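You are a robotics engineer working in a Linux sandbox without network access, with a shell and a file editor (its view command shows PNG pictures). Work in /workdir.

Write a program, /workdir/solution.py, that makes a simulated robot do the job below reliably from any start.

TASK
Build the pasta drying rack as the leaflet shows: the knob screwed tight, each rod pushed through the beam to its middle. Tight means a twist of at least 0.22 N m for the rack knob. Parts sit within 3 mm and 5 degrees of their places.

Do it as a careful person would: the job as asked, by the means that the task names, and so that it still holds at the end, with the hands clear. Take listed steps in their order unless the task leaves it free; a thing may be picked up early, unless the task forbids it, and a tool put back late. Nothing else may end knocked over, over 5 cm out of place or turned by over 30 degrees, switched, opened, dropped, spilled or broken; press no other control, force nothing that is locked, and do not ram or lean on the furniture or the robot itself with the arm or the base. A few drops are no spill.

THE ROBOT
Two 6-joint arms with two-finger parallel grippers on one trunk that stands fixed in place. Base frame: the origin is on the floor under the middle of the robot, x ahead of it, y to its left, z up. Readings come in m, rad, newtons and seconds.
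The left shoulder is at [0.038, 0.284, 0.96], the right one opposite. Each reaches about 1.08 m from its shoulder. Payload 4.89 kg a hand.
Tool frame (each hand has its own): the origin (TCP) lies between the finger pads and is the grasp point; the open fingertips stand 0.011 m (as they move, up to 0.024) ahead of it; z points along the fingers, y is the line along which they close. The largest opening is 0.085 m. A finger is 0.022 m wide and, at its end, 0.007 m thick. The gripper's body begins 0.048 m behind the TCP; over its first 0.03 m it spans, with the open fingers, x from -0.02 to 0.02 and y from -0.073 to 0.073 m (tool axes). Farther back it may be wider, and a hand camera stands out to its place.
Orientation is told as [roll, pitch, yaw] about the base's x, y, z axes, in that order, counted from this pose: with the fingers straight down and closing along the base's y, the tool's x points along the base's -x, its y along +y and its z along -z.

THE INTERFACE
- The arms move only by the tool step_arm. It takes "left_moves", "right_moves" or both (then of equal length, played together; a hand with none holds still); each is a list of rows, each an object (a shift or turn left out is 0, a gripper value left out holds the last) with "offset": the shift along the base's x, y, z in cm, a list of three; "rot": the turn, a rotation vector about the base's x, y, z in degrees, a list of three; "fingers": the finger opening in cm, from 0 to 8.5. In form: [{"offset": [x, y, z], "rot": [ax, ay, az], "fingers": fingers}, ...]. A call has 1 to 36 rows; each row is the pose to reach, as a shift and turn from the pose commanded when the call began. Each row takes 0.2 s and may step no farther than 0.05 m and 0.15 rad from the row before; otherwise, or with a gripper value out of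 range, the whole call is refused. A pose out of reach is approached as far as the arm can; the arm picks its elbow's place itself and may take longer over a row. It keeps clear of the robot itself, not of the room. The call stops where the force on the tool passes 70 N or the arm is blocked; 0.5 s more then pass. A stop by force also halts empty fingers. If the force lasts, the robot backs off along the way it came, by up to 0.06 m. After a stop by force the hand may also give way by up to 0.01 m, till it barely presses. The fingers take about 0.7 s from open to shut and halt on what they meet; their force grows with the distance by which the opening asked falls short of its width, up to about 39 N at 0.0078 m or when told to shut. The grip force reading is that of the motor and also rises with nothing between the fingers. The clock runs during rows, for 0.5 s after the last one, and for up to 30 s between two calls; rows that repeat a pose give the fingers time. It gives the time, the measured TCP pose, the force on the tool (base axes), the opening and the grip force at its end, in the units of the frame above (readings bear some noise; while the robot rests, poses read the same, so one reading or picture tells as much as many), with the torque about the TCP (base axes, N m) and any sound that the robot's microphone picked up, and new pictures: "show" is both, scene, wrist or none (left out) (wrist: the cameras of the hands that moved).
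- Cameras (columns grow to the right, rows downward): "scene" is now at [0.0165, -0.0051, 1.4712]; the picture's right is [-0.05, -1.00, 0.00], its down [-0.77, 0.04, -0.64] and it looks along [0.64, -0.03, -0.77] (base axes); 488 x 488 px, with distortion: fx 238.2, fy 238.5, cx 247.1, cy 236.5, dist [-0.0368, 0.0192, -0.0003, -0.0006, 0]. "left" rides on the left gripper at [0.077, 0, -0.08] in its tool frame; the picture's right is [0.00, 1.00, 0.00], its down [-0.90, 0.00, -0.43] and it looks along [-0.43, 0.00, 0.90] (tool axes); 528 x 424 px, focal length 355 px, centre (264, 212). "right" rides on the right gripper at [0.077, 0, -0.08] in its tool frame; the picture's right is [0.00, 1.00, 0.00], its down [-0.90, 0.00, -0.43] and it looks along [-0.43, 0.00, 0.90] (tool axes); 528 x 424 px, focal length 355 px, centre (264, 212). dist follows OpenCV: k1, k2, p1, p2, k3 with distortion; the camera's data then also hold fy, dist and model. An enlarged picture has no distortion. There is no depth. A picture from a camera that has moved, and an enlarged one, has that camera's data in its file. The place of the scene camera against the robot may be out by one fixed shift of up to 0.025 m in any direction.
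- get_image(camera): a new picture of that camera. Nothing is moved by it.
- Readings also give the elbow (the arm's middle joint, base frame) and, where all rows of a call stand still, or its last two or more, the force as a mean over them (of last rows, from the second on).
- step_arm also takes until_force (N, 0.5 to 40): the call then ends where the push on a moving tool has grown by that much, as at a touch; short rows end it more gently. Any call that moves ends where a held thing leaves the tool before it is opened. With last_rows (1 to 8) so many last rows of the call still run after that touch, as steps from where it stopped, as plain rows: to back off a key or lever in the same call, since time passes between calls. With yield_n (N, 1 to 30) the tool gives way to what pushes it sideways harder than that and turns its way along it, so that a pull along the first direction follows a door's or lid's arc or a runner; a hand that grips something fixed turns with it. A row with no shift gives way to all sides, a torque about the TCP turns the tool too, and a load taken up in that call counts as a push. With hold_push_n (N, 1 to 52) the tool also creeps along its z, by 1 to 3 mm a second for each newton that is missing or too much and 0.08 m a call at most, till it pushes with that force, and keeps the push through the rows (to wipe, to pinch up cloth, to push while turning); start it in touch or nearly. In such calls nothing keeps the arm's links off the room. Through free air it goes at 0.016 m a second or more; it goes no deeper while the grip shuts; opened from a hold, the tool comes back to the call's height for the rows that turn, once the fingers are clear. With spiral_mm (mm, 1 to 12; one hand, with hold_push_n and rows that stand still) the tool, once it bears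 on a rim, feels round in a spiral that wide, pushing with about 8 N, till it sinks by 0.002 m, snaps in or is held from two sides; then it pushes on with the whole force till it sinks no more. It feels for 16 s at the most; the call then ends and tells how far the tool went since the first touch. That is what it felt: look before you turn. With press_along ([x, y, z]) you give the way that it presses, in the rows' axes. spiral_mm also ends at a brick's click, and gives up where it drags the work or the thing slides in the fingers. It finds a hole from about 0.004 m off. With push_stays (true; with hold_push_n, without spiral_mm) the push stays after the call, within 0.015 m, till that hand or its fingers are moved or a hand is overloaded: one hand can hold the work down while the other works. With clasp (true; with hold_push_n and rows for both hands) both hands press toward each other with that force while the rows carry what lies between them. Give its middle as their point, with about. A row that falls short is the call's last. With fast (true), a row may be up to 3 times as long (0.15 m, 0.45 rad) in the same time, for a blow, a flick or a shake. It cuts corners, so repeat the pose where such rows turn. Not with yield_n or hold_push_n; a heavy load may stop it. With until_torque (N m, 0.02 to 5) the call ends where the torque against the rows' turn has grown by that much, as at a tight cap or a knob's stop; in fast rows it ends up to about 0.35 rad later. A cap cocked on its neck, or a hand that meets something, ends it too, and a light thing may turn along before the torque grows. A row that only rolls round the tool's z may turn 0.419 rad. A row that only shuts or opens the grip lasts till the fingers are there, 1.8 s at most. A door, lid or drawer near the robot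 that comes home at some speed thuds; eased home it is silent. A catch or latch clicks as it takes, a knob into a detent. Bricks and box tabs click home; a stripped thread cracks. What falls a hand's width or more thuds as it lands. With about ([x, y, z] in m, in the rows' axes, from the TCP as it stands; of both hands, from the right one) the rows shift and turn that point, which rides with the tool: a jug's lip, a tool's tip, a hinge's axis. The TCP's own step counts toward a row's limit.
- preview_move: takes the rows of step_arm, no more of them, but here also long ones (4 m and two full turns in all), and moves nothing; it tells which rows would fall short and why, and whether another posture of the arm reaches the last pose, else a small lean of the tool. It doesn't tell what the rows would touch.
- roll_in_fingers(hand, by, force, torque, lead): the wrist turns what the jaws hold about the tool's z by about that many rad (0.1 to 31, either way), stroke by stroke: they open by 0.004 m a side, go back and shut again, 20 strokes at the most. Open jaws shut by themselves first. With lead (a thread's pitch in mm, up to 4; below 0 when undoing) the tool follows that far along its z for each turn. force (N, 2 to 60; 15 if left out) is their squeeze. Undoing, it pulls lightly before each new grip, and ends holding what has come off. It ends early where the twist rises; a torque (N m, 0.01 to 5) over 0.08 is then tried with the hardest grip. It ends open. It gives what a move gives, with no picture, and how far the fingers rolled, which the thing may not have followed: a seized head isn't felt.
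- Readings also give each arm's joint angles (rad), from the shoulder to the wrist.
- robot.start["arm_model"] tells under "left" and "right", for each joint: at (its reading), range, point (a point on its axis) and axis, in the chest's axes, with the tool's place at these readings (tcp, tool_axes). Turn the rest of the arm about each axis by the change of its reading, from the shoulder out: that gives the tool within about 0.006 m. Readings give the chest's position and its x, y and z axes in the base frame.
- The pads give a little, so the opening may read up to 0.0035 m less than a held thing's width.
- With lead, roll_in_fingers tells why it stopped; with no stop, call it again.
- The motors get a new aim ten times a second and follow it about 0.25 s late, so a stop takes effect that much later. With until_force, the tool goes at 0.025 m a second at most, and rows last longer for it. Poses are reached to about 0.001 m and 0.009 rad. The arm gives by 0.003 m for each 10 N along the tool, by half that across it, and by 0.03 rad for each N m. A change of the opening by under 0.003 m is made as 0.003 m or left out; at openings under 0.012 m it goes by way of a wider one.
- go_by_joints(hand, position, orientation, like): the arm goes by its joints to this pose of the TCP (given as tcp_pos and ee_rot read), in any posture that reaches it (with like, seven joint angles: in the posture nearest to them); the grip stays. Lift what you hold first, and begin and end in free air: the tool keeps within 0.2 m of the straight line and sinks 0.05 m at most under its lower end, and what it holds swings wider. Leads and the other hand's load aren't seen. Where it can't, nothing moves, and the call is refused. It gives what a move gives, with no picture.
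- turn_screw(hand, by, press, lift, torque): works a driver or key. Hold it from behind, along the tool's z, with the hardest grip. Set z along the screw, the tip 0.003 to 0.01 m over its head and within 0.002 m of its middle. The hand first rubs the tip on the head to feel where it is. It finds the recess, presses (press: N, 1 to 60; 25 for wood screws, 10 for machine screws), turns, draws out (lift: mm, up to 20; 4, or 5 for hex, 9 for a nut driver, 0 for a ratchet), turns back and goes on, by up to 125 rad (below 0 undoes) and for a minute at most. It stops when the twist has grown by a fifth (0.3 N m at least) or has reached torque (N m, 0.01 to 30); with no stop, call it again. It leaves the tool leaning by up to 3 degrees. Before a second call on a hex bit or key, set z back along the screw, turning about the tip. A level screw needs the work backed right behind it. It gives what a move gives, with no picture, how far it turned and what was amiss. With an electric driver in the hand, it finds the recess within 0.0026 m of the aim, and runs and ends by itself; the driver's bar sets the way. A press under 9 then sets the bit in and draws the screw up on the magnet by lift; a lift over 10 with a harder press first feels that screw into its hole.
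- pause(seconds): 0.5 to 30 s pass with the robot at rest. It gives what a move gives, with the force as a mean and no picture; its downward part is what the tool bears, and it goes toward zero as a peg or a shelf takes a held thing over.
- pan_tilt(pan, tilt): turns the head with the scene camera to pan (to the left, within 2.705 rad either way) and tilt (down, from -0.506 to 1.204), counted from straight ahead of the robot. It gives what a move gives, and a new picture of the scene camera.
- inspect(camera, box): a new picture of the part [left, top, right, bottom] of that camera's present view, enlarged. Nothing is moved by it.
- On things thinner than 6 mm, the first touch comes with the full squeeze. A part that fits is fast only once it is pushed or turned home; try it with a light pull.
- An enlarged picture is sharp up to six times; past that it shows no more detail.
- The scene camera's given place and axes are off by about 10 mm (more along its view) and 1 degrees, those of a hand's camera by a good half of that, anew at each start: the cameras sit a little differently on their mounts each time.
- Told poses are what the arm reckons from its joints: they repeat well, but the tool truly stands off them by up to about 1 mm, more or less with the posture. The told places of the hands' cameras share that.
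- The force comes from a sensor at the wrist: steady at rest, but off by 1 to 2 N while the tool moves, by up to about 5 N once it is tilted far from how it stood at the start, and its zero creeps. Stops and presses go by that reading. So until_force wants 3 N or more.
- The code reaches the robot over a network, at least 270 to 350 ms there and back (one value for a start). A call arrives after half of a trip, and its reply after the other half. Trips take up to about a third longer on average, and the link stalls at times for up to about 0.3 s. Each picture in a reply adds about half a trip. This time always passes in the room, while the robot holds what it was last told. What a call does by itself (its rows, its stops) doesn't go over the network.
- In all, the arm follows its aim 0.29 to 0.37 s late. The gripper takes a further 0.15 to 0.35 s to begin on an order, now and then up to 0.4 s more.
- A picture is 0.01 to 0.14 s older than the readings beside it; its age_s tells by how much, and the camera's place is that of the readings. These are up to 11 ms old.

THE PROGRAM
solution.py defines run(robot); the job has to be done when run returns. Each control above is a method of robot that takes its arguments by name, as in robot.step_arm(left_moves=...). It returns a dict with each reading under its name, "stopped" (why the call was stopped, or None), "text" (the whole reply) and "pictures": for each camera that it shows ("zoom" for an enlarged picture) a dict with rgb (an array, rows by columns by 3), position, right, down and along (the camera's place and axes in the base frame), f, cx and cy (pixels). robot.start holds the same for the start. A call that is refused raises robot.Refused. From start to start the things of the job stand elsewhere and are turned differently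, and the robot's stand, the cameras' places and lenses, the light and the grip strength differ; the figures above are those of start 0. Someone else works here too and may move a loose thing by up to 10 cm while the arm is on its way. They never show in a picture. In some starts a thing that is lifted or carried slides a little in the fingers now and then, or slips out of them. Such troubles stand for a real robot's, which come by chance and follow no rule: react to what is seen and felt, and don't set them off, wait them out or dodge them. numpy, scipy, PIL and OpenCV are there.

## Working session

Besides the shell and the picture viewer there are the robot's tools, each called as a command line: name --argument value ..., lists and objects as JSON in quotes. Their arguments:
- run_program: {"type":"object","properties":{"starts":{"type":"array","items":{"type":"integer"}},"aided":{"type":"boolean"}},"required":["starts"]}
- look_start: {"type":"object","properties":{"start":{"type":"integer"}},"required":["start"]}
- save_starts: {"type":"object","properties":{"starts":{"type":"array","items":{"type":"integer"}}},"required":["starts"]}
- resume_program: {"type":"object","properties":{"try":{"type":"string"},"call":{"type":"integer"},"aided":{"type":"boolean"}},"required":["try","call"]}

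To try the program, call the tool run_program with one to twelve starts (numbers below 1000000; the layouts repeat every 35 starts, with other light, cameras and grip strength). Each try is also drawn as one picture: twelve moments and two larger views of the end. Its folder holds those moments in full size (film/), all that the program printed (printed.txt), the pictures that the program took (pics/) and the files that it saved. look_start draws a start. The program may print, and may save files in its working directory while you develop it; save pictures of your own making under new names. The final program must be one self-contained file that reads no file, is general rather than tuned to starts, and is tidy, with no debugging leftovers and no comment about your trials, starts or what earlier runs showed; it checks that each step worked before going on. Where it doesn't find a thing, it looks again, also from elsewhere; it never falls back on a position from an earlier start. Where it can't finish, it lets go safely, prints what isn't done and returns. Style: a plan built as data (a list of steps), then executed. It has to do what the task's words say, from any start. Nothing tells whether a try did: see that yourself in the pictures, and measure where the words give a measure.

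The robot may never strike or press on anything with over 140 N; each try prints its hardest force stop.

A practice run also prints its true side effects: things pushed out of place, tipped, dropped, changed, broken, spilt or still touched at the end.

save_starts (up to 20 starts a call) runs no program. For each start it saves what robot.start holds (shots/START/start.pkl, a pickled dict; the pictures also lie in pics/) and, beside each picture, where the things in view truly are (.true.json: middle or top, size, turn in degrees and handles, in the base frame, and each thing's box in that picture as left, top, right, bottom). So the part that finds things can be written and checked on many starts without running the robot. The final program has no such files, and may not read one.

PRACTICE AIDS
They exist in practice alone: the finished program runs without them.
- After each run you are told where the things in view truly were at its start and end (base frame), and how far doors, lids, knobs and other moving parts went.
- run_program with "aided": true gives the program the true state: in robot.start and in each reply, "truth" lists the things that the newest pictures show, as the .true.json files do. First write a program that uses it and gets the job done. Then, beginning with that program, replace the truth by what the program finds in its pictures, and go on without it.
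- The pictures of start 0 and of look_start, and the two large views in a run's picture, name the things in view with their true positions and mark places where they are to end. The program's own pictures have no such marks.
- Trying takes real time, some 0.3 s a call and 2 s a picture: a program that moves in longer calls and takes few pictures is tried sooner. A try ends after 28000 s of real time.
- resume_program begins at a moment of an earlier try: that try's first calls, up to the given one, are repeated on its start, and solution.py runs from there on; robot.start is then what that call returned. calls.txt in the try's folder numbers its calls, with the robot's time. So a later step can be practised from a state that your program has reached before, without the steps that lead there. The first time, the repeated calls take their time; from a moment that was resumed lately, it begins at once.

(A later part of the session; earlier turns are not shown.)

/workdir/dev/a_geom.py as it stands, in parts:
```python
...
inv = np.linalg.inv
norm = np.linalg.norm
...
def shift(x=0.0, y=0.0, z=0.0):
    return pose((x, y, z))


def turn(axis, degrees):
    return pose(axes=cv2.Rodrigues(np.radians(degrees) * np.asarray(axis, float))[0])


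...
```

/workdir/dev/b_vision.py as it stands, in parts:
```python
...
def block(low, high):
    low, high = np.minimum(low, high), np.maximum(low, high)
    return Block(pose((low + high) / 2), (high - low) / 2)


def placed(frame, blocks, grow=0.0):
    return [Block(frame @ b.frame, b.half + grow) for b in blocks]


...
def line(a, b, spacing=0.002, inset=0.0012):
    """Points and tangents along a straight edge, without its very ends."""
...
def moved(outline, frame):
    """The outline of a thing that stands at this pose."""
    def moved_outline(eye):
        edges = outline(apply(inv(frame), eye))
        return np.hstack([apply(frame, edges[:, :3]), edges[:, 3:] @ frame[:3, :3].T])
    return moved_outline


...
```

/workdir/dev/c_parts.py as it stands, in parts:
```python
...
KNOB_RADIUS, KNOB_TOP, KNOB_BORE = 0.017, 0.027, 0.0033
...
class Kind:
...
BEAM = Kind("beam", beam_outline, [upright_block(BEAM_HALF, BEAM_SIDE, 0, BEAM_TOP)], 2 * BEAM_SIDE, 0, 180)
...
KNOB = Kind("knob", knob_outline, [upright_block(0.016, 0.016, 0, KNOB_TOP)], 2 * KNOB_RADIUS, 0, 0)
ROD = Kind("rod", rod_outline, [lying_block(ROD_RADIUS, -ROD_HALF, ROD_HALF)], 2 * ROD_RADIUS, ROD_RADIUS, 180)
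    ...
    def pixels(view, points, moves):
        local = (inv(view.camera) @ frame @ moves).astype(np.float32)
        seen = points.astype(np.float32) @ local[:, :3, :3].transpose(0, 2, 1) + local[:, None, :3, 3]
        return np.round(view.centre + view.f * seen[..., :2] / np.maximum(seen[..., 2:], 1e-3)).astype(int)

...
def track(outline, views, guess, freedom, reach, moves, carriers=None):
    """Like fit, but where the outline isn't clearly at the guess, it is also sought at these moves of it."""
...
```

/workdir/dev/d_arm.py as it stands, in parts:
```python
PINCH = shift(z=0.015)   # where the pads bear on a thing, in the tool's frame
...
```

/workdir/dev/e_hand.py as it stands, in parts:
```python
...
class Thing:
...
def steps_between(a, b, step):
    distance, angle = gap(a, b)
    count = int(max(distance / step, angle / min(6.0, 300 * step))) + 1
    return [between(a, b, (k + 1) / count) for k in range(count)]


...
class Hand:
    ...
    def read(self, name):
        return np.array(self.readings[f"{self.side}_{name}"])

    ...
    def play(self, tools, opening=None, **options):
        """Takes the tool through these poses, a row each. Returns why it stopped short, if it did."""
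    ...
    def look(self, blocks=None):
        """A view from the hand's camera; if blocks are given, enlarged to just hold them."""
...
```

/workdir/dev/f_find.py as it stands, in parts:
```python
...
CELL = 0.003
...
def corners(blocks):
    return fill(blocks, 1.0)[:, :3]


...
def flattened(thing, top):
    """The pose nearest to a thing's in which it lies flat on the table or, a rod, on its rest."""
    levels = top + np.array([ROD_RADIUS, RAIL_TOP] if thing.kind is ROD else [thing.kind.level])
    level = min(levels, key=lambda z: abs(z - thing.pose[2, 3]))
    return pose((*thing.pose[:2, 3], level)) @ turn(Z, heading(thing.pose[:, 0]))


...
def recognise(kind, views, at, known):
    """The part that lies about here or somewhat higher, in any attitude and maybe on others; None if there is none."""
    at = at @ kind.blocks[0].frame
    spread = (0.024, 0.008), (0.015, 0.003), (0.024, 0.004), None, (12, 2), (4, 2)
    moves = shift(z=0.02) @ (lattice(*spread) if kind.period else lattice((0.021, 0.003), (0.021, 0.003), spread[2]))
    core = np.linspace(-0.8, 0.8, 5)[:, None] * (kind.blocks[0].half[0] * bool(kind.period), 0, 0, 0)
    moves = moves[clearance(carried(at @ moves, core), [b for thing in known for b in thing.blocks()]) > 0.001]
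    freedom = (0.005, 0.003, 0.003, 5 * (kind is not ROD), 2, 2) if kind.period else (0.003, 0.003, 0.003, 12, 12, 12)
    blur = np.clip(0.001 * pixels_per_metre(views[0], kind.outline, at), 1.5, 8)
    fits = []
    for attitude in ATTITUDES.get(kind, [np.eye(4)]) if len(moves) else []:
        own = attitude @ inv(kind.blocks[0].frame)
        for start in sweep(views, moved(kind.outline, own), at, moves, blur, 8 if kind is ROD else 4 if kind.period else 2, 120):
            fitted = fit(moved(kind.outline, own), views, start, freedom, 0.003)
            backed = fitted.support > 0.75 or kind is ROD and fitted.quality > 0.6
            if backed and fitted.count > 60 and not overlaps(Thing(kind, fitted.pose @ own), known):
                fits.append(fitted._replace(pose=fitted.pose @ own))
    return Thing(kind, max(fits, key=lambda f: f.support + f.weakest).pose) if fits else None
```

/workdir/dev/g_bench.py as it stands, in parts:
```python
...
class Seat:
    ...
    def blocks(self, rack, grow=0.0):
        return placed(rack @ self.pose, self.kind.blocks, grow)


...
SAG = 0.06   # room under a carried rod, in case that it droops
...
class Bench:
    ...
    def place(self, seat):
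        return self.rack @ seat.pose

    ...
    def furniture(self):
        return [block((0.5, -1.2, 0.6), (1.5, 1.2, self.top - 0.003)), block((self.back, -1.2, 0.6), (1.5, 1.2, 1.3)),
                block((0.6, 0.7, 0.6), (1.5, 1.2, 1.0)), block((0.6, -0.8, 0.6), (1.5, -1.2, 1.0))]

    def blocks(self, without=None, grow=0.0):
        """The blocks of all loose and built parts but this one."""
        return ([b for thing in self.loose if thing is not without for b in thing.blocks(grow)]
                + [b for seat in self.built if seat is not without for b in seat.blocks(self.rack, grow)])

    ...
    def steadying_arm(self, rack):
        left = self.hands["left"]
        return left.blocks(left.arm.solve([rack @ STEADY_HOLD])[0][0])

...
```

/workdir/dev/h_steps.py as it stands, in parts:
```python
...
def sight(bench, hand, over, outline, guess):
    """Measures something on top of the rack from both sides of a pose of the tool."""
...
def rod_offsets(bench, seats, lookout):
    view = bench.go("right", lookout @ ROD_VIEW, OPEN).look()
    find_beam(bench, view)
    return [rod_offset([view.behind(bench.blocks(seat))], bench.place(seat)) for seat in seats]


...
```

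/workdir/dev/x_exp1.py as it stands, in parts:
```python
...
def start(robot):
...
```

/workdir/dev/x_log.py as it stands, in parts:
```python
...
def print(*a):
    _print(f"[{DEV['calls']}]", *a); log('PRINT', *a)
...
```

```bash
cd /workdir; sed -n 1721,2100p solution.py
```

```text
    hand, touch = bench.hands[seat.side], -ROD_HALF - BEAM_SIDE
    over_beam = [b for other in bench.built if other.kind in (BEAM, ROD) for b in other.blocks(shift(z=SAG) @ bench.rack)]
    bench.go(seat.side, tool(*ROD_WAY[0]), avoid=over_beam)
    for _ in range(4):
        above = hand.look()
        regard(bench, seat, above)
        find_beam(bench, above.behind(hand.load(above.tool, 0.001)))
        hand.glide([tool(*station) for station in ROD_WAY], rest=3)
        hand.way_out = tool(*ROD_WAY[2])
        whole, near = hand.look(), hand.look(placed(bench.place(seat), [block((-0.04, -0.015, -0.015), (0, 0.015, 0.015))]))
        aimed = hand.grip
        if hand.regard(whole, near) and gap(aimed, hand.grip)[1] < 1:
            find_beam(bench, near.behind(hand.load(near.tool, 0.0005)), (0.002, 0, 0.002, 0, 0, 0), 0.002, 20)
            hand.way_out = tool(ROD_WAY[2][0])
            hand.settle(tool(touch - 0.004), apply(hand.grip, ROD_HALF * X), bench.place(seat)[:3, 0])
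            if not hand.straight(tool(touch + 0.012), 0.003, until_force=5):
                hand.straight(tool(-STAND_OFF), 0.005, rest=2, until_force=10)
                offset = (inv(bench.place(seat)) @ hand.tool @ hand.grip)[0, 3]
                if offset > -STAND_OFF - 0.008:
                    return offset
        hand.glide(hand.way_out, 0.008, rest=2)
        hand.way_out = None
        regard(bench, seat)
        hand.glide([tool(*station) for station in ROD_WAY[1::-1]], rest=3)
    raise Trouble("the rod doesn't go into its hole")


def droop(offset):
    """How a rod tips in its hole: by all the play, once its middle is out of the beam."""
    return turn(Y, np.degrees(PLAY / BEAM_SIDE) * np.sign(offset) * (abs(offset) > BEAM_SIDE))


def rod_offset(views, place):
    """How far the rod in this hole stands off its middle, or None if the views show no rod there."""
    def trial(offset):
        fitted = fit(moved(ROD.outline, shift(offset, 0, -PLAY)), views, place @ droop(offset), (0.01, 0, 0, 0, 0.3, 0.7), 0.003)
        return fitted.support + fitted.weakest, offset + (inv(place) @ fitted.pose)[0, 3]

    merit, offset = max(trial(offset) for offset in np.r_[-0.12:0.121:0.005, -0.012:0.0121:0.002])
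    return offset if merit > 1.3 else None


def rod_offsets(bench, seats, lookout):
    view = bench.go("right", lookout @ ROD_VIEW, OPEN).look()
    find_beam(bench, view)
    return [rod_offset([view.behind(bench.blocks(seat))], bench.place(seat)) for seat in seats]


def measure_rod(bench, seat):
    """The offset of the rod in this seat, from the first of several places that shows it; None if none does."""
    lookouts = [bench.place(seat) @ shift(*move) for move in ((0, 0, 0), (-0.04, 0, 0.05), (-0.01, 0.05, 0), (-0.01, -0.05, 0))]
    return next((offset for lookout in lookouts for offset in rod_offsets(bench, [seat], lookout) if offset is not None), None)


def centre(bench, seat, offset):
    """Takes a rod near its end, holds it level so that it doesn't bind, and slides it to its middle."""
    steady_rack(bench)
    grasp, hold = TO_BUILD[ROD][0], max(-0.1, -0.16 - offset)
    place = bench.place(seat) @ droop(offset) @ shift(x=offset + hold)
    hand = bench.go(seat.side, place @ grasp.tool @ shift(z=-0.035), grasp.opening)
    close_on(hand, ROD, place, grasp)
    hand.held = None
    level, home = (bench.place(seat) @ shift(x=hold + x) @ inv(hand.grip) for x in (offset, 0))
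    hand.straight([level] * 3 + [home], 0.003, rest=2, until_force=5)
    hand.let_go(grasp.opening)


# ---------------------------------------------------------------- the steps
# Each returns True once it has found its work done; else it is called again.

LOOKOUTS = [[("right", (0.76, -0.33, 1.14), 0, 0), ("left", (0.76, 0.33, 1.14), 0, 0), ("left", (0.72, 0.03, 1.14), 0, 0)],
            [("left", (0.6, 0.3, 1.14), -20, 0), ("left", (0.85, 0.35, 1.1), -40, -10),
             ("right", (0.6, -0.25, 1.14), 20, 0), ("right", (0.85, -0.2, 1.12), 40, -10)]]
OFF_MIDDLE, OFF_SQUARE = 0.0012, 0.3   # m, degrees


def free_hands(bench):
    """Draws back from close work and lays down what is still held."""
    for side in ("right", "left"):
        hand = bench.hands[side]
        if hand.steadying:
            hand.let_go(0.06)
        way_out, hand.way_out = hand.way_out, None
        if hand.held:
            hand.set_fingers(0)
            hand.check_load()
        if way_out is not None:
            hand.straight(way_out, 0.008)
        if hand.held:
            lay_down(bench, hand)
    return True


def calibrate(bench, side):
    y = np.sign(PARKS[side][1, 3])
    places = [hand_pose((0.7, 0.5 * y, 0.9), 0, 20), hand_pose((0.65, 0.25 * y, 0.9), 0, 20), hand_pose((0.45, 0.4 * y, 1.0), 0, 20)]
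    if not any(bench.go(side, tool, avoid=bench.clutter()).calibrate() for tool in places):
        raise Trouble(f"the {side} camera doesn't make out its fingers")
    return True


def check_seat(bench, seat):
    """Sees whether a part that was lost on its way has fallen into its seat, or lies by it."""
    if seat.kind is ROD:
        bench.built += [seat] * (rod_offsets(bench, [seat], bench.place(seat)) != [None])
        return
    thing = examine(bench, seat.kind, bench.place(seat))
    if thing:
        off, axis = inv(bench.place(seat)) @ thing.pose, 0 if seat.kind.period else 2
        if norm(off[:3, 3]) < seat.rest + 0.004 and off[axis, axis] > (0.998 if seat.kind.period else 0.98):
            bench.built.append(seat)
        else:
            bench.loose.append(thing)


def search(bench, kind, views, formerly, tried):
    """Examines the places where a lost thing may be till it is found."""
    scene = kind, views, bench.top, bench.edges, bench.things()
    places = [thing.pose for thing in find(*scene, bench.lacking(kind))]
    places += [flattened(thing, bench.top) for thing in formerly if thing.kind is kind and thing not in bench.loose]
    for at in places + suspects(*scene):
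        if bench.lacking(kind) and not any(other.kind is kind and np.less(gap(other.pose, at), (0.012, 4)).all() for other in tried):
            tried.append(Thing(kind, at))
            thing = examine(bench, kind, at)
            if thing:
                bench.note(Thing(kind, flattened(thing, bench.top)) if lies_flat(thing, bench.top) else thing)


def survey(bench):
    def lost():
        return [kind for kind in KINDS if kind is not REST and bench.lacking(kind)]

    views, tried, formerly = [], [], bench.loose
    for lookouts in LOOKOUTS:
        views += [bench.go(side, hand_pose(*view), OPEN, bench.clutter()).look() for side, *view in lookouts]
        bench.take_stock(views)
        for seat in bench.open_seats()[:1] if bench.built and not tried else []:
            if seat.kind in lost():
                check_seat(bench, seat)
        for kind in lost():
            search(bench, kind, views, formerly, tried)
        if bench.strays() or not lost():
            break
    else:
        raise Trouble(f"not to be found: {', '.join(kind.name for kind in lost())}")
    if bench.built == [BASE_SEAT]:
        bench.loose, bench.built = bench.things(), []
    return True


def tidy(bench):
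    strays = bench.strays()
    if strays:
        pick = next(filter(None, (plan_right(bench, thing) for thing in strays)), None)
        if not pick:
            raise Trouble(f"neither hand gets at the fallen {strays[0].kind.name}")
        carry(bench, pick)
        survey(bench)
    return not strays


def gauge(bench):
    (base,) = bench.lying(BASE)
    pick = cheapest(plan_take(bench, side, base, grasp, bench.surroundings(base)) for side in PARKS for grasp in TO_CARRY[BASE])
    if not pick:
        raise Trouble("neither hand reaches the base")
    locate(bench, bench.go(pick.side, base.pose @ pick.spin @ pick.grasp.tool @ shift(z=-HOVER), OPEN), base, 0.005)
    change, bench.top = base.pose[2, 3] - bench.top, base.pose[2, 3]
    for thing in bench.loose:
        if thing is not base:
            thing.pose = shift(z=change) @ thing.pose
    return True


def choose_site(bench):
    """Where the left hand reaches the top of the rack and the right one its holes: where the base is, if that will do."""
    def good(site):
        return workable(bench, site @ inv(BASE_SEAT.pose))

    if bench.built:
        return True
    (base,) = bench.lying(BASE)
    grid = lattice((0.09, 0.015), (0.15, 0.015), None, None, None, (30, 10))
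    costs = norm(grid[:, :3, 3], axis=1) / 0.05 + np.abs(grid[:, 1, 0]) * 3
    sites = shift(0.76, 0.06, bench.top) @ grid[np.argsort(costs)] @ turn(Z, -45)
    footprints = carried(sites, fill(BASE.blocks, 0.03))
    fixed = [b for thing in bench.lying(REST) + bench.lying(ROD) for b in thing.blocks()]
    sites = sites[(bench.inside(footprints) > 0) & (clearance(footprints, fixed) > 0.03)]
    here = [site for site in base.pose @ spins(BASE)[0] if abs(wrap(heading(site[:, 0]) + 45)) < 35 and good(site)]
    site = next(iter(here), None) if here else next((s for s in sites if good(shift(x=0.01) @ s) and good(s)), None)
    if site is None:
        raise Trouble("there is no site for the rack within reach")
    bench.rack = site @ inv(BASE_SEAT.pose)
    return True


def on_site(bench):
    return bench.built or gap(bench.rack_on(bench.lying(BASE)[0].pose), bench.rack)[0] < 0.008


def clear_site(bench):
    in_the_way = [thing for thing in bench.loose if thing.kind not in (BASE, REST)
                  and clearance(fill(thing.blocks()), BASE_SEAT.blocks(bench.rack)) < 0.02]
    if on_site(bench) or not in_the_way:
        return True
    rehouse(bench, in_the_way)
    return False


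def place_base(bench):
    if bench.built:
        return True
    if not on_site(bench):
        (base,) = bench.lying(BASE)
        pick = plan_carry(bench, base, bench.place(BASE_SEAT) @ spins(BASE)[0], np.zeros(4))
        if not pick:
            spots, costs = free_spots(bench, BASE, base, bench.rack[:3, 3])
            pick = plan_carry(bench, base, spots, costs) if len(spots) else None
        if not pick:
            raise Trouble("neither hand can move the base")
        carry(bench, pick)
        locate(bench, bench.hands[pick.side], bench.lying(BASE)[0])
        return False
    (base,) = bench.lying(BASE)
    bench.loose.remove(base)
    bench.rack, bench.built = bench.rack_on(base.pose), [BASE_SEAT]
    return True


def lay_out(bench):
    """Lays the parts for the post and its top where the left hand can take them beside the growing rack."""
    awkward = [thing for seat in before(ROD_SEATS[0]) if seat not in bench.built and not plan_fetch(bench, seat)
               for thing in bench.lying(seat.kind)]
    pick = next(filter(None, (plan_rehouse(bench, thing) for thing in awkward)), None)
    if pick:
        carry(bench, pick)
    return not pick


def mount(bench, seat):
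    if seat in bench.built:
        return True
    grasp, hand = fetch(bench, seat), bench.hands[seat.side]
    if not grasp:
        return False
    lower(bench, seat)
    bench.built.append(seat)
    if seat is KNOB_SEAT and norm(hand.grip[:2, 3]) < 0.001 and norm(hand.grip[:2, 2]) < 0.03:
        run_down(hand)
    else:
        hand.let_go(grasp.opening + 0.008)
    return True


def tighten(bench, seat):
    grasp = TO_BUILD[KNOB][0]
    over = shift(z=0.035) @ bench.place(seat) @ grasp.tool
    hand = bench.go(seat.side, over @ shift(y=SIDE_STEP), OPEN)
    knob = pose(sight(bench, hand, over, KNOB.outline, bench.place(seat))[:3, 3], bench.place(seat)[:3, :3])
    hand.glide(over)
    close_on(hand, KNOB, knob, grasp)
    if knob[2, 3] > bench.place(seat)[2, 3] + 0.0025:
        run_down(hand)
        return False
    hand.held = None
    tight = wring(hand)
    hand.let_go(grasp.opening)
    return tight


def push_rod(bench, seat):
    if seat not in bench.built:
        grasp = fetch(bench, seat)
        if not grasp:
            return False
        offset = thread(bench, seat)
        bench.built.append(seat)
        bench.hands[seat.side].let_go(grasp.opening)
        centre(bench, seat, offset)
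    offset = measure_rod(bench, seat)
    if offset is None:
        bench.built.remove(seat)
        raise Trouble("a rod isn't in its hole")
    if abs(offset) > OFF_MIDDLE:
        centre(bench, seat, offset)
    return abs(offset) <= OFF_MIDDLE


def check_rods(bench):
    offsets = rod_offsets(bench, ROD_SEATS, bench.rack @ turn(Z, 90) @ shift(-0.02, 0, 0.05))
    doubtful = [seat for seat, offset in zip(ROD_SEATS, offsets) if offset is None or abs(offset) > 1.25 * OFF_MIDDLE]
    return all([push_rod(bench, seat) for seat in doubtful])


def square_up(bench):
    """Turns the post, as far as the play in its socket allows, till the beam lies square to the base."""
    steady_rack(bench)
    left, right = bench.hands["left"], bench.go("right", bench.rack @ SQUARE_VIEW, OPEN)
    for _ in range(4):
        view = right.look()
        find_beam(bench, view)
        upright = pose(bench.rack[:3, 3]) @ turn(Z, heading(bench.rack[:, 0]))
        base = track(BASE.outline, [view.behind(bench.blocks(BASE_SEAT, 0.002) + left.blocks(left.angles))],
                     upright @ BASE_SEAT.pose, (0.005, 0.005, 0.003, 0.3, 0.3, 2), 0.005,
                     lattice((0.012, 0.002), (0.012, 0.002), None, None, None, (4, 1)))
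        skew = wrap(heading(base.pose[:, 0]) - heading(upright[:, 0]))
        if base.quality < PLAUSIBLE or abs(skew) < OFF_SQUARE:
            break
        left.glide(pose(left.target[:3, 3], (turn(Z, np.clip(skew, -3, 3)) @ left.target)[:3, :3]), 0.002, rest=2)
    return True


def park(bench):
    for side in ("right", "left"):
        bench.park(side)
    return True


# ---------------------------------------------------------------- the plan

Step = namedtuple("Step", "title action arguments renewed", defaults=((), False))   # renewed: done anew after any trouble

PLAN = [
    Step("free the hands", free_hands, renewed=True),
    Step("find how the left camera sits", calibrate, ["left"]),
    Step("find how the right camera sits", calibrate, ["right"]),
    Step("find the parts", survey, renewed=True),
    Step("set right what has fallen", tidy, renewed=True),
    Step("measure the table's height", gauge),
    Step("choose a site for the rack", choose_site, renewed=True),
    Step("clear the site", clear_site, renewed=True),
    Step("set the base on the site", place_base, renewed=True),
    Step("lay the parts ready", lay_out, renewed=True),
    Step("stand the post in the socket", mount, [POST_SEAT]),
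    Step("lay the beam on the post", mount, [BEAM_SEAT]),
    Step("put the spacer ring on the stud", mount, [SPACER_SEAT]),
    Step("screw the knob on", mount, [KNOB_SEAT]),
    Step("tighten the knob", tighten, [KNOB_SEAT]),
    *[Step(f"push the {which} {pair} rod to its middle", push_rod, [seat])
      for (pair, which), seat in zip(product(("inner", "middle", "outer"), ("first", "second")), ROD_SEATS)],
    Step("check all rods", check_rods),
    Step("square the beam to the base", square_up),
    Step("take the hands away", park),
]
ROUNDS, ATTEMPTS, PATIENCE = 8, 6, 14   # calls in one attempt at a step; failed attempts at one step; in all


def attempt(robot, bench, step):
    try:
        if any(step.action(bench, *step.arguments) for _ in range(ROUNDS)):
            return True
        print(f"{step.title}: it doesn't come right")
    except (Trouble, robot.Refused) as trouble:
        print(f"{step.title}: {trouble}")
    except (ValueError, IndexError, cv2.error) as error:
        print(f"{step.title}: it can't be worked out ({error})")
    return False


def run(robot):
    bench, todo, failed = Bench(robot), list(PLAN), []
    while todo and len(failed) < PATIENCE and failed.count(todo[0]) < ATTEMPTS:
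        if attempt(robot, bench, todo[0]):
            todo.pop(0)
        else:
            failed.append(todo[0])
            todo = [step for step in PLAN if step in todo or step.renewed]
    if not todo:
        print("The rack is built.")
        return
    for step in (PLAN[0], PLAN[-1]):
        any(attempt(robot, bench, step) for _ in range(3))
    print("Not done:", "; ".join(step.title for step in todo if not step.renewed))
```

```bash
cd /workdir; cp -r dev dev_bak_1500; cp solution.py /tmp/sol_before.py; cat > /tmp/wrap.py <<'E'
import tokenize, io, sys, ast
LIM=120
def wrap(src):
    lines=src.split('\n')
    toks=list(tokenize.generate_tokens(io.StringIO(src).readline))
    stack=[]; cands={}
    prev=None
    for i,t in enumerate(toks):
        if t.type in (tokenize.NL,tokenize.COMMENT): continue
        if stack and prev is not None and prev.end[0]==t.start[0]:
            kind=None
            if t.string in('for',): kind=0
            elif prev.string==',': kind=1
            elif t.string in('if','and','or','else'): kind=2
            elif t.string in('+',) and prev.end[1]<t.start[1]: kind=3
            if kind is not None and not (prev.string==',' and infor[-1]):
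                cands.setdefault(t.start[0],[]).append((len(stack),kind,t.start[1],stack[-1]))
        if t.type==tokenize.OP and t.string in '([{':
            stack.append(t.end); 
            try: infor.append(False)
            except NameError: infor=[False]
        elif t.type==tokenize.OP and t.string in ')]}':
            stack.pop(); infor.pop()
        elif stack and t.string=='for': infor[-1]=True
        elif stack and t.string=='in': infor[-1]=False
        prev=t
    out=[]
    for n,l in enumerate(lines,1):
        if len(l)>LIM:
            ok=[c for c in cands.get(n,[]) if c[2]<=LIM+1 and c[3][1]+len(l)-c[2]<=LIM]
            if ok:
                d,k,col,op=min(ok,key=lambda c:(c[0],c[1],-c[2] if c[1] else c[2]))
                out+= [l[:col].rstrip(),' '*op[1]+l[col:]]
                print('--',n); print(out[-2]); print(out[-1])
                continue
            print('!!',n,l)
        out.append(l)
    return '\n'.join(out)
for f in sys.argv[1:]:
    s=open(f).read(); print('=====',f); w=wrap(s)
    assert ast.dump(ast.parse(s))==ast.dump(ast.parse(w))
    open('/tmp/w_'+f,'w').write(w)
E
cd dev; python /tmp/wrap.py a_geom.py b_vision.py c_parts.py d_arm.py e_hand.py f_find.py g_bench.py h_steps.py
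```

```text
===== a_geom.py
===== b_vision.py
===== c_parts.py
-- 13
KNOB_PROFILE = [(0.012, 0), (0.012, 0.006), (KNOB_RADIUS, 0.010), (KNOB_RADIUS, 0.023),
                (0.013, KNOB_TOP)]   # radius, height
-- 66
    rays = edges[:, None, :3] + np.arange(0.0015, 0.04, 0.002)[:, None] * (sight / norm(sight, axis=1)[:, None])[:,
                                                                                                                 None]
-- 86
    out = [line((side * x, -RAIL_HALF, RAIL_TOP), (side * x, RAIL_HALF, RAIL_TOP), 0.005)
           for side in (1, -1) for x in RAIL]
-- 89
        out += [line((s * RAIL[0], side * RAIL_HALF, RAIL_TOP), (s * RAIL[1], side * RAIL_HALF, RAIL_TOP))
                for s in (1, -1)]
-- 208
    return np.stack([cv2.GaussianBlur(np.minimum(norm(dx * float(np.cos(a)) + dy * float(np.sin(a)), axis=2), 0.05),
                                      (0, 0), blur)
-- 229
    across, chosen = np.hstack([np.sum(pixels(view, points, best) * normals, -1)
                                for view, points, normals in samples]), []
===== d_arm.py
!! 7     """How a held thing has moved from this pose in the tool's frame: it may slide between the pads or swing about them."""
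-- 9
        return track(moved(kind.outline, grip), views, PINCH @ turn(Y, swing) @ inv(PINCH),
                     (0.002, 0.0003, 0.002, 0.3, 2, 0.3),
-- 43
        self.zero, limits, points, axes = (np.array(model[key])[self.joints]
                                           for key in ("at", "range", "point", "axis"))
-- 73
        wrist, last_axis, mark = (spun(v, up, -first)
                                  for v in (wrist, change[:, :3, :3] @ a[5], change[:, :3, :3] @ a[4]))
===== e_hand.py
-- 79
        hand = [block((-0.045, -0.045, -0.25), (0.1, 0.045, -0.07)),
                block((-0.02, -0.075, -0.08), (0.02, 0.075, 0.024))]
-- 87
        return np.min([clearance(np.concatenate([arm, hand], 1), blocks), apart.min((1, 2)) - 0.04,
                       clearance(hand, [TRUNK])], 0)
-- 123
        return self.play([p for a, b in zip(way, way[1:]) for p in steps_between(a, b, step)] + way[-1:] * rest,
                         **options)
-- 148
            needed = np.minimum(least[0] + 0.05 * norm(angles - start, axis=1),
                                least[1] + 0.05 * norm(angles - end, axis=1))
!! 168         """Comes up to the goal along this way, and again with a better aim till this point of the tool is on its line."""
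-- 170
            self.play(steps_between(self.target, pose(-0.007 * way) @ goal, 0.02)
                      + [pose(-0.0035 * way) @ goal, goal, goal])
===== f_find.py
!! 20     """The shade of each cell of the table's plan at this height, most of all as the nearest view has it; NaN if unseen."""
-- 64
    answers = np.stack([cv2.filter2D(plan * on_table, -1, stencil(kind, yaw, halo), borderType=cv2.BORDER_CONSTANT)
                        for yaw in yaws])
-- 82
    return norm(corners(thing.blocks()) - corners(placed(flattened(thing, top), thing.kind.blocks)),
                axis=1).max() < 0.0045
-- 96
    return fit(kind.outline, [view], at,
               (0.01, 0.01, 0.01 if kind in (BASE, ROD) else 0, 0, 0, 3 if kind.period else 0), 0.007)
-- 110
    plan = solidity([view.behind(screens) for view in views],
                    level + kind.blocks[0].frame[2, 3] + 0.7 * kind.blocks[0].half[2])
-- 126
    return cv2.morphologyEx(plan, cv2.MORPH_OPEN,
                            cv2.getStructuringElement(cv2.MORPH_ELLIPSE, (int(size / CELL) | 1,) * 2))
-- 131
    views = [view.behind(b for thing in known if kind.period or thing.kind is not BASE for b in thing.blocks(0.003))
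             for view in views]
-- 144
             KNOB: [np.eye(4), turn(Y, 180)]
             + [turn(Z, yaw) @ turn(Y, tilt) for yaw in range(0, 360, 45) for tilt in (55, 90, 135)]}
-- 159
        for start in sweep(views, moved(kind.outline, own), at, moves, blur,
                           8 if kind is ROD else 4 if kind.period else 2, 120):
===== g_bench.py
-- 25
KNOB_SEAT = Seat(KNOB, shift(z=DECK + SPACER_TOP) @ turn(Z, 30), entry=STUD - DECK - SPACER_TOP, hover=0.015,
                 rest=0.006)
-- 108
                   for roll, floor, opening in ((0, 0.013, 0.04), (90, 0.018, 0.036), (-90, 0.018, 0.036),
                                                (180, 0.022, 0.032))
-- 109
                   for grasp in grasps(BEAM, 0.02 * Z, [(floor, opening)], LEANS[:5],
                                       offsets=(0.026, -0.026, 0.07, -0.07))]}
!! 116     A long part that lies far off is taken with the hand leaning sideways; a square one then tips up as the fingers shut.
-- 151
        return [thing
                for thing in self.loose if thing is not without] + [Thing(s.kind, self.place(s)) for s in self.built]
-- 159
        return sorted((thing for thing in self.loose if not lies_flat(thing, self.top)),
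                      key=lambda thing: -thing.pose[2, 3])
-- 183
        return self.furniture() + others + rack + (self.steadying_arm(self.rack) if steadied and seat.kind is ROD
                                                   else [])
-- 188
        return [block((0.5, -1.2, 0.6), (1.5, 1.2, self.top + 0.05))] + [b for seat in seats
                                                                         for b in seat.blocks(self.rack)]
!! 214         """The first time, finds all things in the views; later, follows the rack and forgets what isn't where it lay."""
-- 345
    for usable, berth, ban in ((direct, 0.05, 0), (direct, 0.025, elsewhere),
                               (TO_CARRY[thing.kind][::5], 0.02, elsewhere)):
!! 362     """A way to lay a stray part flat on a free spot or, where that takes more than one go, to turn it nearer to that."""
-- 367
        averted = (1
                   + goals[:, 0, 2]) * (thing.kind is KNOB)   # a lying knob is best taken with its top toward the robot
===== h_steps.py
-- 11
    fitted = track(moved(thing.kind.outline, own), [view], level, (0.005, 0.005, rise, 0, tilt, 2 if pointed else 0),
                   0.005,
-- 25
    views = [bench.go(side, tool, OPEN, bench.clutter()).look(placed(at, kind.blocks, 0.03)).behind(tall)
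             for tool in plans[side][1]]
!! 51     """Looks at a thing and picks it up, unless it lies too far off for the planned grasp. If it slides, it is laid back."""
-- 236
    moves = lattice(*[(4 * spread, 0.002) if spread else None for spread in freedom[:2]], None, None, None,
                    (3 * freedom[5], 1.5))
-- 266
    over_beam = [b
                 for other in bench.built if other.kind in (BEAM, ROD) for b in other.blocks(shift(z=SAG) @ bench.rack)]
-- 274
        whole, near = hand.look(), hand.look(placed(bench.place(seat),
                                                    [block((-0.04, -0.015, -0.015), (0, 0.015, 0.015))]))
-- 300
        fitted = fit(moved(ROD.outline, shift(offset, 0, -PLAY)), views, place @ droop(offset),
                     (0.01, 0, 0, 0, 0.3, 0.7), 0.003)
-- 315
    lookouts = [bench.place(seat) @ shift(*move)
                for move in ((0, 0, 0), (-0.04, 0, 0.05), (-0.01, 0.05, 0), (-0.01, -0.05, 0))]
-- 316
    return next((offset
                 for lookout in lookouts for offset in rod_offsets(bench, [seat], lookout) if offset is not None), None)
-- 335
LOOKOUTS = [[("right", (0.76, -0.33, 1.14), 0, 0), ("left", (0.76, 0.33, 1.14), 0, 0),
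             ("left", (0.72, 0.03, 1.14), 0, 0)],
-- 360
    places = [hand_pose((0.7, 0.5 * y, 0.9), 0, 20), hand_pose((0.65, 0.25 * y, 0.9), 0, 20),
              hand_pose((0.45, 0.4 * y, 1.0), 0, 20)]
-- 386
        if bench.lacking(kind) and not any(other.kind is kind and np.less(gap(other.pose, at), (0.012, 4)).all()
                                           for other in tried):
-- 428
    pick = cheapest(plan_take(bench, side, base, grasp, bench.surroundings(base))
                    for side in PARKS for grasp in TO_CARRY[BASE])
!! 440     """Where the left hand reaches the top of the rack and the right one its holes: where the base is, if that will do."""
-- 585
Step = namedtuple("Step", "title action arguments renewed",
                  defaults=((), False))   # renewed: done anew after any trouble
```

```bash
cd /workdir/dev; cat > /tmp/fix.py <<'E'
def sub(f,a,b):
    s=open(f).read(); assert s.count(a)==1,(f,a,s.count(a)); open(f,'w').write(s.replace(a,b))
sub('c_parts.py','''KNOB_PROFILE = [(0.012, 0), (0.012, 0.006), (KNOB_RADIUS, 0.010), (KNOB_RADIUS, 0.023), (0.013, KNOB_TOP)]   # radius, height''',
'''KNOB_PROFILE = [(0.012, 0), (0.012, 0.006), (KNOB_RADIUS, 0.010), (KNOB_RADIUS, 0.023), (0.013, KNOB_TOP)]   # r, z''')
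sub('c_parts.py','''    rays = edges[:, None, :3] + np.arange(0.0015, 0.04, 0.002)[:, None] * (sight / norm(sight, axis=1)[:, None])[:, None]
''','''    sight = sight / norm(sight, axis=1)[:, None]
    rays = edges[:, None, :3] + np.arange(0.0015, 0.04, 0.002)[:, None] * sight[:, None]
''')
sub('c_parts.py','''    return np.stack([cv2.GaussianBlur(np.minimum(norm(dx * float(np.cos(a)) + dy * float(np.sin(a)), axis=2), 0.05), (0, 0), blur)
                     for a in np.arange(8) * np.pi / 8])
''','''    slopes = (norm(dx * float(np.cos(a)) + dy * float(np.sin(a)), axis=2) for a in np.arange(8) * np.pi / 8)
    return np.stack([cv2.GaussianBlur(np.minimum(slope, 0.05), (0, 0), blur) for slope in slopes])
''')
sub('c_parts.py','''    across, chosen = np.hstack([np.sum(pixels(view, points, best) * normals, -1) for view, points, normals in samples]), []
''','''    across = np.hstack([np.sum(pixels(view, points, best) * normals, -1) for view, points, normals in samples])
    chosen = []
''')
sub('d_arm.py','''"""How a held thing has moved from this pose in the tool's frame: it may slide between the pads or swing about them."""''',
'''"""How a held thing has moved from this pose in the tool's frame, sliding between the pads or swinging on them."""''')
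sub('d_arm.py','''        return track(moved(kind.outline, grip), views, PINCH @ turn(Y, swing) @ inv(PINCH), (0.002, 0.0003, 0.002, 0.3, 2, 0.3),
                     0.002, slides,''','''        return track(moved(kind.outline, grip), views, PINCH @ turn(Y, swing) @ inv(PINCH),
                     (0.002, 0.0003, 0.002, 0.3, 2, 0.3), 0.002, slides,''')
sub('e_hand.py','''"""Comes up to the goal along this way, and again with a better aim till this point of the tool is on its line."""''',
'''"""Comes up to the goal along this way, and again with a better aim till the tool's point is on its line."""''')
sub('e_hand.py','''        return self.play([p for a, b in zip(way, way[1:]) for p in steps_between(a, b, step)] + way[-1:] * rest, **options)
''','''        rows = [p for a, b in zip(way, way[1:]) for p in steps_between(a, b, step)]
        return self.play(rows + way[-1:] * rest, **options)
''')
sub('f_find.py','''"""The shade of each cell of the table's plan at this height, most of all as the nearest view has it; NaN if unseen."""''',
'''"""The shade of each cell of the table's plan at this height, mainly as the nearest view has it; NaN if unseen."""''')
sub('f_find.py','''    return norm(corners(thing.blocks()) - corners(placed(flattened(thing, top), thing.kind.blocks)), axis=1).max() < 0.0045
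''','''    flat = placed(flattened(thing, top), thing.kind.blocks)
    return norm(corners(thing.blocks()) - corners(flat), axis=1).max() < 0.0045
''')
sub('f_find.py','''    return cv2.morphologyEx(plan, cv2.MORPH_OPEN, cv2.getStructuringElement(cv2.MORPH_ELLIPSE, (int(size / CELL) | 1,) * 2))
''','''    disc = cv2.getStructuringElement(cv2.MORPH_ELLIPSE, (int(size / CELL) | 1,) * 2)
    return cv2.morphologyEx(plan, cv2.MORPH_OPEN, disc)
''')
sub('f_find.py','''             KNOB: [np.eye(4), turn(Y, 180)] + [turn(Z, yaw) @ turn(Y, tilt) for yaw in range(0, 360, 45) for tilt in (55, 90, 135)]}''',
'''             KNOB: [np.eye(4), turn(Y, 180)] + [turn(Z, yaw) @ turn(Y, tilt)
                                                for yaw in range(0, 360, 45) for tilt in (55, 90, 135)]}''')
sub('f_find.py','''    fits = []
    for attitude in''','''    fits, starts = [], 8 if kind is ROD else 4 if kind.period else 2
    for attitude in''')
sub('f_find.py','''blur, 8 if kind is ROD else 4 if kind.period else 2, 120):''','''blur, starts, 120):''')
sub('g_bench.py','''    A long part that lies far off is taken with the hand leaning sideways; a square one then tips up as the fingers shut.''',
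'''    A long part that lies far off is taken with the hand leaning sideways; a square one tips up as the fingers shut.''')
sub('g_bench.py','''        return [thing for thing in self.loose if thing is not without] + [Thing(s.kind, self.place(s)) for s in self.built]''',
'''        return ([thing for thing in self.loose if thing is not without]
                + [Thing(seat.kind, self.place(seat)) for seat in self.built])''')
sub('g_bench.py','''        return self.furniture() + others + rack + (self.steadying_arm(self.rack) if steadied and seat.kind is ROD else [])''',
'''        arm = self.steadying_arm(self.rack) if steadied and seat.kind is ROD else []
        return self.furniture() + others + rack + arm''')
sub('g_bench.py','''        return [block((0.5, -1.2, 0.6), (1.5, 1.2, self.top + 0.05))] + [b for seat in seats for b in seat.blocks(self.rack)]''',
'''        return ([block((0.5, -1.2, 0.6), (1.5, 1.2, self.top + 0.05))]
                + [b for seat in seats for b in seat.blocks(self.rack)])''')
sub('g_bench.py','''"""The first time, finds all things in the views; later, follows the rack and forgets what isn't where it lay."""''',
'''"""At first finds all things in the views; later, follows the rack and forgets what isn't where it lay."""''')
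sub('g_bench.py','''"""A way to lay a stray part flat on a free spot or, where that takes more than one go, to turn it nearer to that."""''',
'''"""A way to lay a stray part flat on a free spot or, where one go won't do, to turn it nearer to that."""''')
sub('g_bench.py','''        averted = (1 + goals[:, 0, 2]) * (thing.kind is KNOB)   # a lying knob is best taken with its top toward the robot''',
'''        averted = (1 + goals[:, 0, 2]) * (thing.kind is KNOB)   # a lying knob is best taken with its top to the robot''')
sub('h_steps.py','''    fitted = track(moved(thing.kind.outline, own), [view], level, (0.005, 0.005, rise, 0, tilt, 2 if pointed else 0), 0.005,
''','''    freedom = (0.005, 0.005, rise, 0, tilt, 2 if pointed else 0)
    fitted = track(moved(thing.kind.outline, own), [view], level, freedom, 0.005,
''')
sub('h_steps.py','''"""Looks at a thing and picks it up, unless it lies too far off for the planned grasp. If it slides, it is laid back."""''',
'''"""Looks at a thing and picks it up, unless it lies too far off for the grasp. If it slides, it is laid back."""''')
sub('h_steps.py','''    over_beam = [b for other in bench.built if other.kind in (BEAM, ROD) for b in other.blocks(shift(z=SAG) @ bench.rack)]''',
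'''    over_beam = [b for other in bench.built if other.kind in (BEAM, ROD)
                 for b in other.blocks(shift(z=SAG) @ bench.rack)]''')
sub('h_steps.py','''        whole, near = hand.look(), hand.look(placed(bench.place(seat), [block((-0.04, -0.015, -0.015), (0, 0.015, 0.015))]))''',
'''        whole = hand.look()
        near = hand.look(placed(bench.place(seat), [block((-0.04, -0.015, -0.015), (0, 0.015, 0.015))]))''')
sub('h_steps.py','''    lookouts = [bench.place(seat) @ shift(*move) for move in ((0, 0, 0), (-0.04, 0, 0.05), (-0.01, 0.05, 0), (-0.01, -0.05, 0))]
    return next((offset for lookout in lookouts for offset in rod_offsets(bench, [seat], lookout) if offset is not None), None)''',
'''    lookouts = [bench.place(seat) @ shift(*move)
                for move in ((0, 0, 0), (-0.04, 0, 0.05), (-0.01, 0.05, 0), (-0.01, -0.05, 0))]
    offsets = (offset for lookout in lookouts for offset in rod_offsets(bench, [seat], lookout))
    return next((offset for offset in offsets if offset is not None), None)''')
sub('h_steps.py','''"""Where the left hand reaches the top of the rack and the right one its holes: where the base is, if that will do."""''',
'''"""Where the left hand reaches the rack's top and the right one its holes: where the base is, if that will do."""''')
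sub('h_steps.py','''Step = namedtuple("Step", "title action arguments renewed", defaults=((), False))   # renewed: done anew after any trouble''',
'''# A renewed step is done anew after any trouble.
Step = namedtuple("Step", "title action arguments renewed", defaults=((), False))''')
E
python /tmp/fix.py && python /tmp/wrap.py a_geom.py b_vision.py c_parts.py d_arm.py e_hand.py f_find.py g_bench.py h_steps.py | grep '!!'; for f in a_geom.py b_vision.py c_parts.py d_arm.py e_hand.py f_find.py g_bench.py h_steps.py; do cp /tmp/w_$f $f; done; sh b.sh; awk 'length>120 {print FNR": "length}' ../solution.py; python lint.py; cat dry.py | head -120
```

```text
2133 ../solution.py
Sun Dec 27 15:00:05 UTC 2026
unused run
unused arg base_outline eye
unused arg rest_outline eye
lines 2134 >120: 0 >130: 0
"""Runs the program against a perfect kinematic robot without pictures, on the surveyed layouts."""
import sys,os,pickle,time,traceback
G={}; exec(compile(''.join(open(f'/workdir/dev/{f}.py').read() for f in 'a_geom b_vision c_parts d_arm e_hand f_find g_bench h_steps'.split()),'sol','exec'),G); globals().update(G)
np.set_printoptions(precision=3,suppress=True,linewidth=170)
KN={k.name:k for k in KINDS}
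class Fake:
    class Refused(Exception): pass
    def __init__(s,rd):
        s.start=rd; s.rd=dict(rd); s.arm={h:Arm(rd['arm_model'][h],rd['chest position']) for h in('left','right')}
        s.T={h:pose(rd[h+'_tcp_pos'],Rotation.from_euler('xyz',rd[h+'_ee_rot']).as_matrix())@DOWN for h in s.arm}
        s.t=0; s.pics=0; s.width=0; s.tq=0; s.notes=[]; s.floor=None; s.least=9
    def reply(s,**k):
        for h,T in s.T.items():
            s.rd[h+'_tcp_pos']=T[:3,3].tolist(); s.rd[h+'_ee_rot']=Rotation.from_matrix((T@DOWN)[:3,:3]).as_euler('xyz').tolist()
            s.rd[h+'_joint angles']=np.insert(s.arm[h].solve([T])[0][0],2,0).tolist(); s.rd[h+'_torque']=[0,0,s.tq]; s.rd[h+'_mean force']=[0,0,0]
        s.t+=0.85
        return {**s.rd,'stopped':None,'text':'',**k}
    def step_arm(s,**kw):
        for h in s.T:
            T0=s.T[h]; assert len(kw.get(h+'_moves',[]))<=36
            for r in kw.get(h+'_moves',[]):
                T=pose(T0[:3,3]+np.array(r.get('offset',[0,0,0]))/100,cv2.Rodrigues(np.radians(r.get('rot',[0.,0,0])))[0]@T0[:3,:3])
                d,a=gap(T,s.T[h]); assert d<0.05 and a<8.59,(d,a)
                s.t+=max(0.2,d/0.025 if 'until_force' in kw else 0)
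                if 'hold_push_n' in kw: s.tq+=a*0.01
                q,ok=s.arm[h].solve([T])
                if not ok[0]: s.notes.append(f'OUT OF REACH {h} {T[:3,3]} {q}')
                s.least=min(s.least,q[0,2])
                s.T[h]=T
                if 'fingers' in r: s.rd[h+'_opening']=r['fingers']/100 or (0.024 if h=='left' and T[2,2]>-0.3 else s.width)
        return s.reply()
    def pause(s,**kw): return s.reply()
    def roll_in_fingers(s,**kw): s.t+=160; return s.reply(stopped='twist')
    def pic(s,h):
        C=s.T[h]@NOMINAL_MOUNT; s.pics+=1; s.t+=0.5
        return dict(rgb=np.zeros((424,528,3),np.uint8),f=355,cx=264,cy=212,position=C[:3,3],right=C[:3,0],down=C[:3,1],along=C[:3,2])
    def get_image(s,camera): return dict(pictures={camera:s.pic(camera)},text='',stopped=None)
    def inspect(s,camera,box): return dict(pictures={'zoom':s.pic(camera)},text='',stopped=None)
G['track']=lambda o,v,guess,*a:Fit(guess,1.0,1.0,100)
G['rod_offset']=lambda *a:0.0
G['find_mount']=lambda shots:(NOMINAL_MOUNT,1.0)
_close,_carry=close_on,carry
def P(T): return '(%.2f %.2f %d)'%(T[0,3],T[1,3],heading(T[:,0]))
def dry(st,lay=None,verbose=False):
    lay=lay or pickle.load(open(f'/workdir/dev/lay/{st}.pkl','rb'))
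    r=Fake(pickle.load(open(f'/workdir/shots/{st}/start.pkl','rb'))); B=[]; snaps=[]
    def stock(b,views):
        if b.edges is None:
            B.append(b); b.top,b.edges,b.back=lay['top'],lay['edges'],lay['back']; b.loose=[Thing(KN[n],p) for n,p in lay['loose']]
            snaps.append([(t.kind.name,t.pose) for t in b.loose])
        elif b.rack is not None and not b.built and not b.lying(BASE): b.loose.append(Thing(BASE,b.place(BASE_SEAT)))
        return []
    Bench.take_stock=stock
    def close(hand,kind,place,grasp):
        r.width=kind.width; r.tq=0; _close(hand,kind,place,grasp)
        tilt=np.degrees(np.arccos(min(1,-hand.tool[2,2])))+0.3
        if kind is ROD: r.notes.append('r%d%s'%(tilt,'' if grasp.opening>0.025 else '!%d'%(1000*grasp.opening)))
        elif grasp.opening<FINGERS[kind][0][1]: r.notes.append('tight')
        if kind is POST and abs(tilt-45)<1 and B[0].built and len(snaps)==1: snaps.append([(t.kind.name,t.pose) for t in B[0].loose]+[('base',B[0].place(BASE_SEAT))])
    def car(b,p):
        r.notes.append('%s:%s%d>%s'%(p.thing.kind.name[:4],p.side[0],np.degrees(np.arccos(-p.grasp.tool[2,2])),P(p.goal))); _carry(b,p)
    G['close_on'],G['carry']=close,car
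    out=[]; G['print']=lambda *a:out.append(' '.join(map(str,a)))
    t0=time.process_time(); run(r)
    print(st,'t%d pics%d cpu%d elbow%.2f'%(r.t,r.pics,time.process_time()-t0,r.least),'site',P(B[0].rack) if B[0].rack is not None else None,*r.notes[:16],*[o for o in out[:3] if 'is built' not in o],flush=True)
    pickle.dump((snaps,lay['edges']),open(f'/tmp/snap{st}.pkl','wb'))
    return not out[:-1] and 'is built' in out[-1]
if __name__=='__main__':
    for st in map(int,sys.argv[1:]): dry(st)
```

```bash
cd /workdir/dev; export OMP_NUM_THREADS=1 OPENBLAS_NUM_THREADS=1; (timeout 500 python dry.py 0 1 2 > /tmp/d_new.txt 2>&1 &  sed 's#/workdir/dev/{f}.py#/workdir/dev_bak_1500/{f}.py#' dry.py > /tmp/dry_old.py; timeout 500 python /tmp/dry_old.py 0 1 2 > /tmp/d_old.txt 2>&1; wait); cat /tmp/d_new.txt; echo; cat /tmp/d_old.txt; cat t_find.py; cat t_r11.py
```

```text
0 t830 pics90 cpu7 elbow0.51 site (0.76 0.06 -45) beam:l0>(0.83 0.30 0) post:l0>(0.97 0.39 165) knob:l0>(0.92 0.21 0) base:l0>(0.76 0.06 -45) r32 r33 r32 r33 r32 r33 r32 r33 r32!24 r33 r33!24 r33
1 t884 pics93 cpu10 elbow0.34 site (0.80 0.11 -55) beam:l0>(0.86 0.33 0) post:l0>(0.71 -0.27 89) knob:l0>(0.86 0.42 0) spac:l0>(0.77 0.42 0) base:r14>(0.81 0.10 35) r32 r33 r32 r33 r32 r33 r32 r33 r32!24 r33 r32!24
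2 t897 pics90 cpu9 elbow0.43 site (0.82 0.15 -45) beam:l0>(0.89 0.33 -29) post:l0>(0.99 0.36 150) knob:l0>(0.74 -0.12 0) base:r27>(0.82 0.15 45) r32 r33 r32 r33 r32 r33 r32 r33 r32!24 r33 r32!24 r33

0 t830 pics90 cpu7 elbow0.51 site (0.76 0.06 -45) beam:l0>(0.83 0.30 0) post:l0>(0.97 0.39 165) knob:l0>(0.92 0.21 0) base:l0>(0.76 0.06 -45) r32 r33 r32 r33 r32 r33 r32 r33 r32!24 r33 r33!24 r33
1 t884 pics93 cpu10 elbow0.34 site (0.80 0.11 -55) beam:l0>(0.86 0.33 0) post:l0>(0.71 -0.27 89) knob:l0>(0.86 0.42 0) spac:l0>(0.77 0.42 0) base:r14>(0.81 0.10 35) r32 r33 r32 r33 r32 r33 r32 r33 r32!24 r33 r32!24
2 t897 pics90 cpu9 elbow0.43 site (0.82 0.15 -45) beam:l0>(0.89 0.33 -29) post:l0>(0.99 0.36 150) knob:l0>(0.74 -0.12 0) base:r27>(0.82 0.15 45) r32 r33 r32 r33 r32 r33 r32 r33 r32!24 r33 r32!24 r33
import sys,time,glob,json,pickle
G={}; exec(''.join(open(f'/workdir/dev/{f}.py').read() for f in 'a_geom b_vision c_parts d_arm e_hand f_find g_bench h_steps'.split()),G); globals().update(G)
np.set_printoptions(precision=4,suppress=True,linewidth=170)
def load(f): return pickle.load(open(f,'rb'))
def lv(f):
    d=load(f); v=View(d,d['camera'],d['tool'],placed(d['tool'],finger_screens(d['opening']))); v.d=d; return v
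def views(st): 
    vs=[lv(f) for f in sorted(glob.glob(f'/workdir/runs/01[67]_start{st}/v*.pkl'))]; return [vs[0],vs[2],vs[3]]
NAMES={BASE.name:'pasta rack base',POST.name:'rack post',BEAM.name:'rack beam',SPACER.name:'spacer ring',KNOB.name:'rack knob',ROD.name:'drying rod',REST.name:'rod rest'}
def truth(st,vs):
    T=json.load(open(f'/workdir/shots/{st}/pics/000_scene.true.json'))['things']
    have={t['name'] for t in T}
    return T+[t for n,t in vs[-1].d['truth'].items() if n not in have]
def err(kind,P,T):
    c=apply(P,[STUD_TOP/2,0,0]) if kind is POST else P[:3,3]
    ts=[t for t in T if t['name']==NAMES[kind.name]]
    if not ts: return '?'
    t=min(ts,key=lambda t:norm(c[:2]-t['centre'][:2]))
    yaw=t['yaw']+(90 if t['tilt']==90 else 0)
    return '%.0f/%.0f'%(1000*norm(c[:2]-t['centre'][:2]),wrap(heading(P[:3,0])-yaw,kind.period) if kind.period else 0)
class R: pass
if __name__=='__main__':
  _find=G['find']; Z_=[]
  def find(kind,views,top,*a):
    out=_find(kind,views,top,*a)
    if kind is ROD: Z_[:]=[round(1000*(t.pose[2,3]-top)) for t in out]
    return out
  G['find']=find
  for st in map(int,sys.argv[1:]):
    vs=views(st); T=truth(st,vs); t0=time.time()
    r=R(); r.start=load(f'../shots/{st}/start.pkl'); b=Bench(r)
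    b.take_stock(vs); miss=[k.name for k in KINDS if b.lacking(k)]; n=len(b.loose); b.take_stock(vs); miss+=["LOST %d"%(n-len(b.loose))]*(n!=len(b.loose))
    print(st,miss,'top %.4f'%b.top,' '.join('%s %s'%(t.kind.name[:4],err(t.kind,t.pose,T)) for t in b.loose),Z_,'%.0fs'%(time.time()-t0),flush=True)
    pickle.dump(dict(top=b.top,edges=b.edges,back=b.back,loose=[(t.kind.name,t.pose) for t in b.loose]),open(f'/workdir/dev/lay/{st}.pkl','wb'))
"""replays every examine of the given runs"""
from vl import *
import re
for run in sys.argv[1:]:
    lines=open(f'/workdir/runs/{run}/log.txt').read().split('\n')
    vs=sorted(int(re.findall(r'v(\d+)',p)[-1]) for p in glob.glob(f'/workdir/runs/{run}/v*.pkl'))
    for l in lines:
        m=re.match(r'\[(\d+)\] +examine \S+_examine_(\S+) at \[(.*?)\] (\S+) -> (.*)',l)
        if not m: continue
        k=int(m[1]); kind=[q for q in KINDS if q.name.startswith(m[2])][0] if m[2]!='rod' else ROD
        two=[load(f'{run}/v{n:03d}.pkl') for n in [n for n in vs if n<=k][-2:]]
        d=two[0][1]; known=[Thing(KN[n],p) for n,p in d['loose']]+[Thing(SEATS[i].kind,d['rack']@SEATS[i].pose) for i in d['built']]
        at=pose(np.array(m[3].split(),float))@turn(Z,float(m[4]))@inv(kind.blocks[0].frame)
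        tall=[x for t in known for x in t.blocks() if corners([x])[:,2].max()>at[2,3]+0.1]
        t0=time.time(); t=recognise(kind,[v.behind(tall) for v,_ in two],at,known)
        print(run,k,kind.name,m[3],m[4],'| old',m[5][14:42] or None,'| new',t and (t.blocks()[0].frame[:3,3],t.pose[:3,2]),'%.0fs'%(time.time()-t0),flush=True)
```

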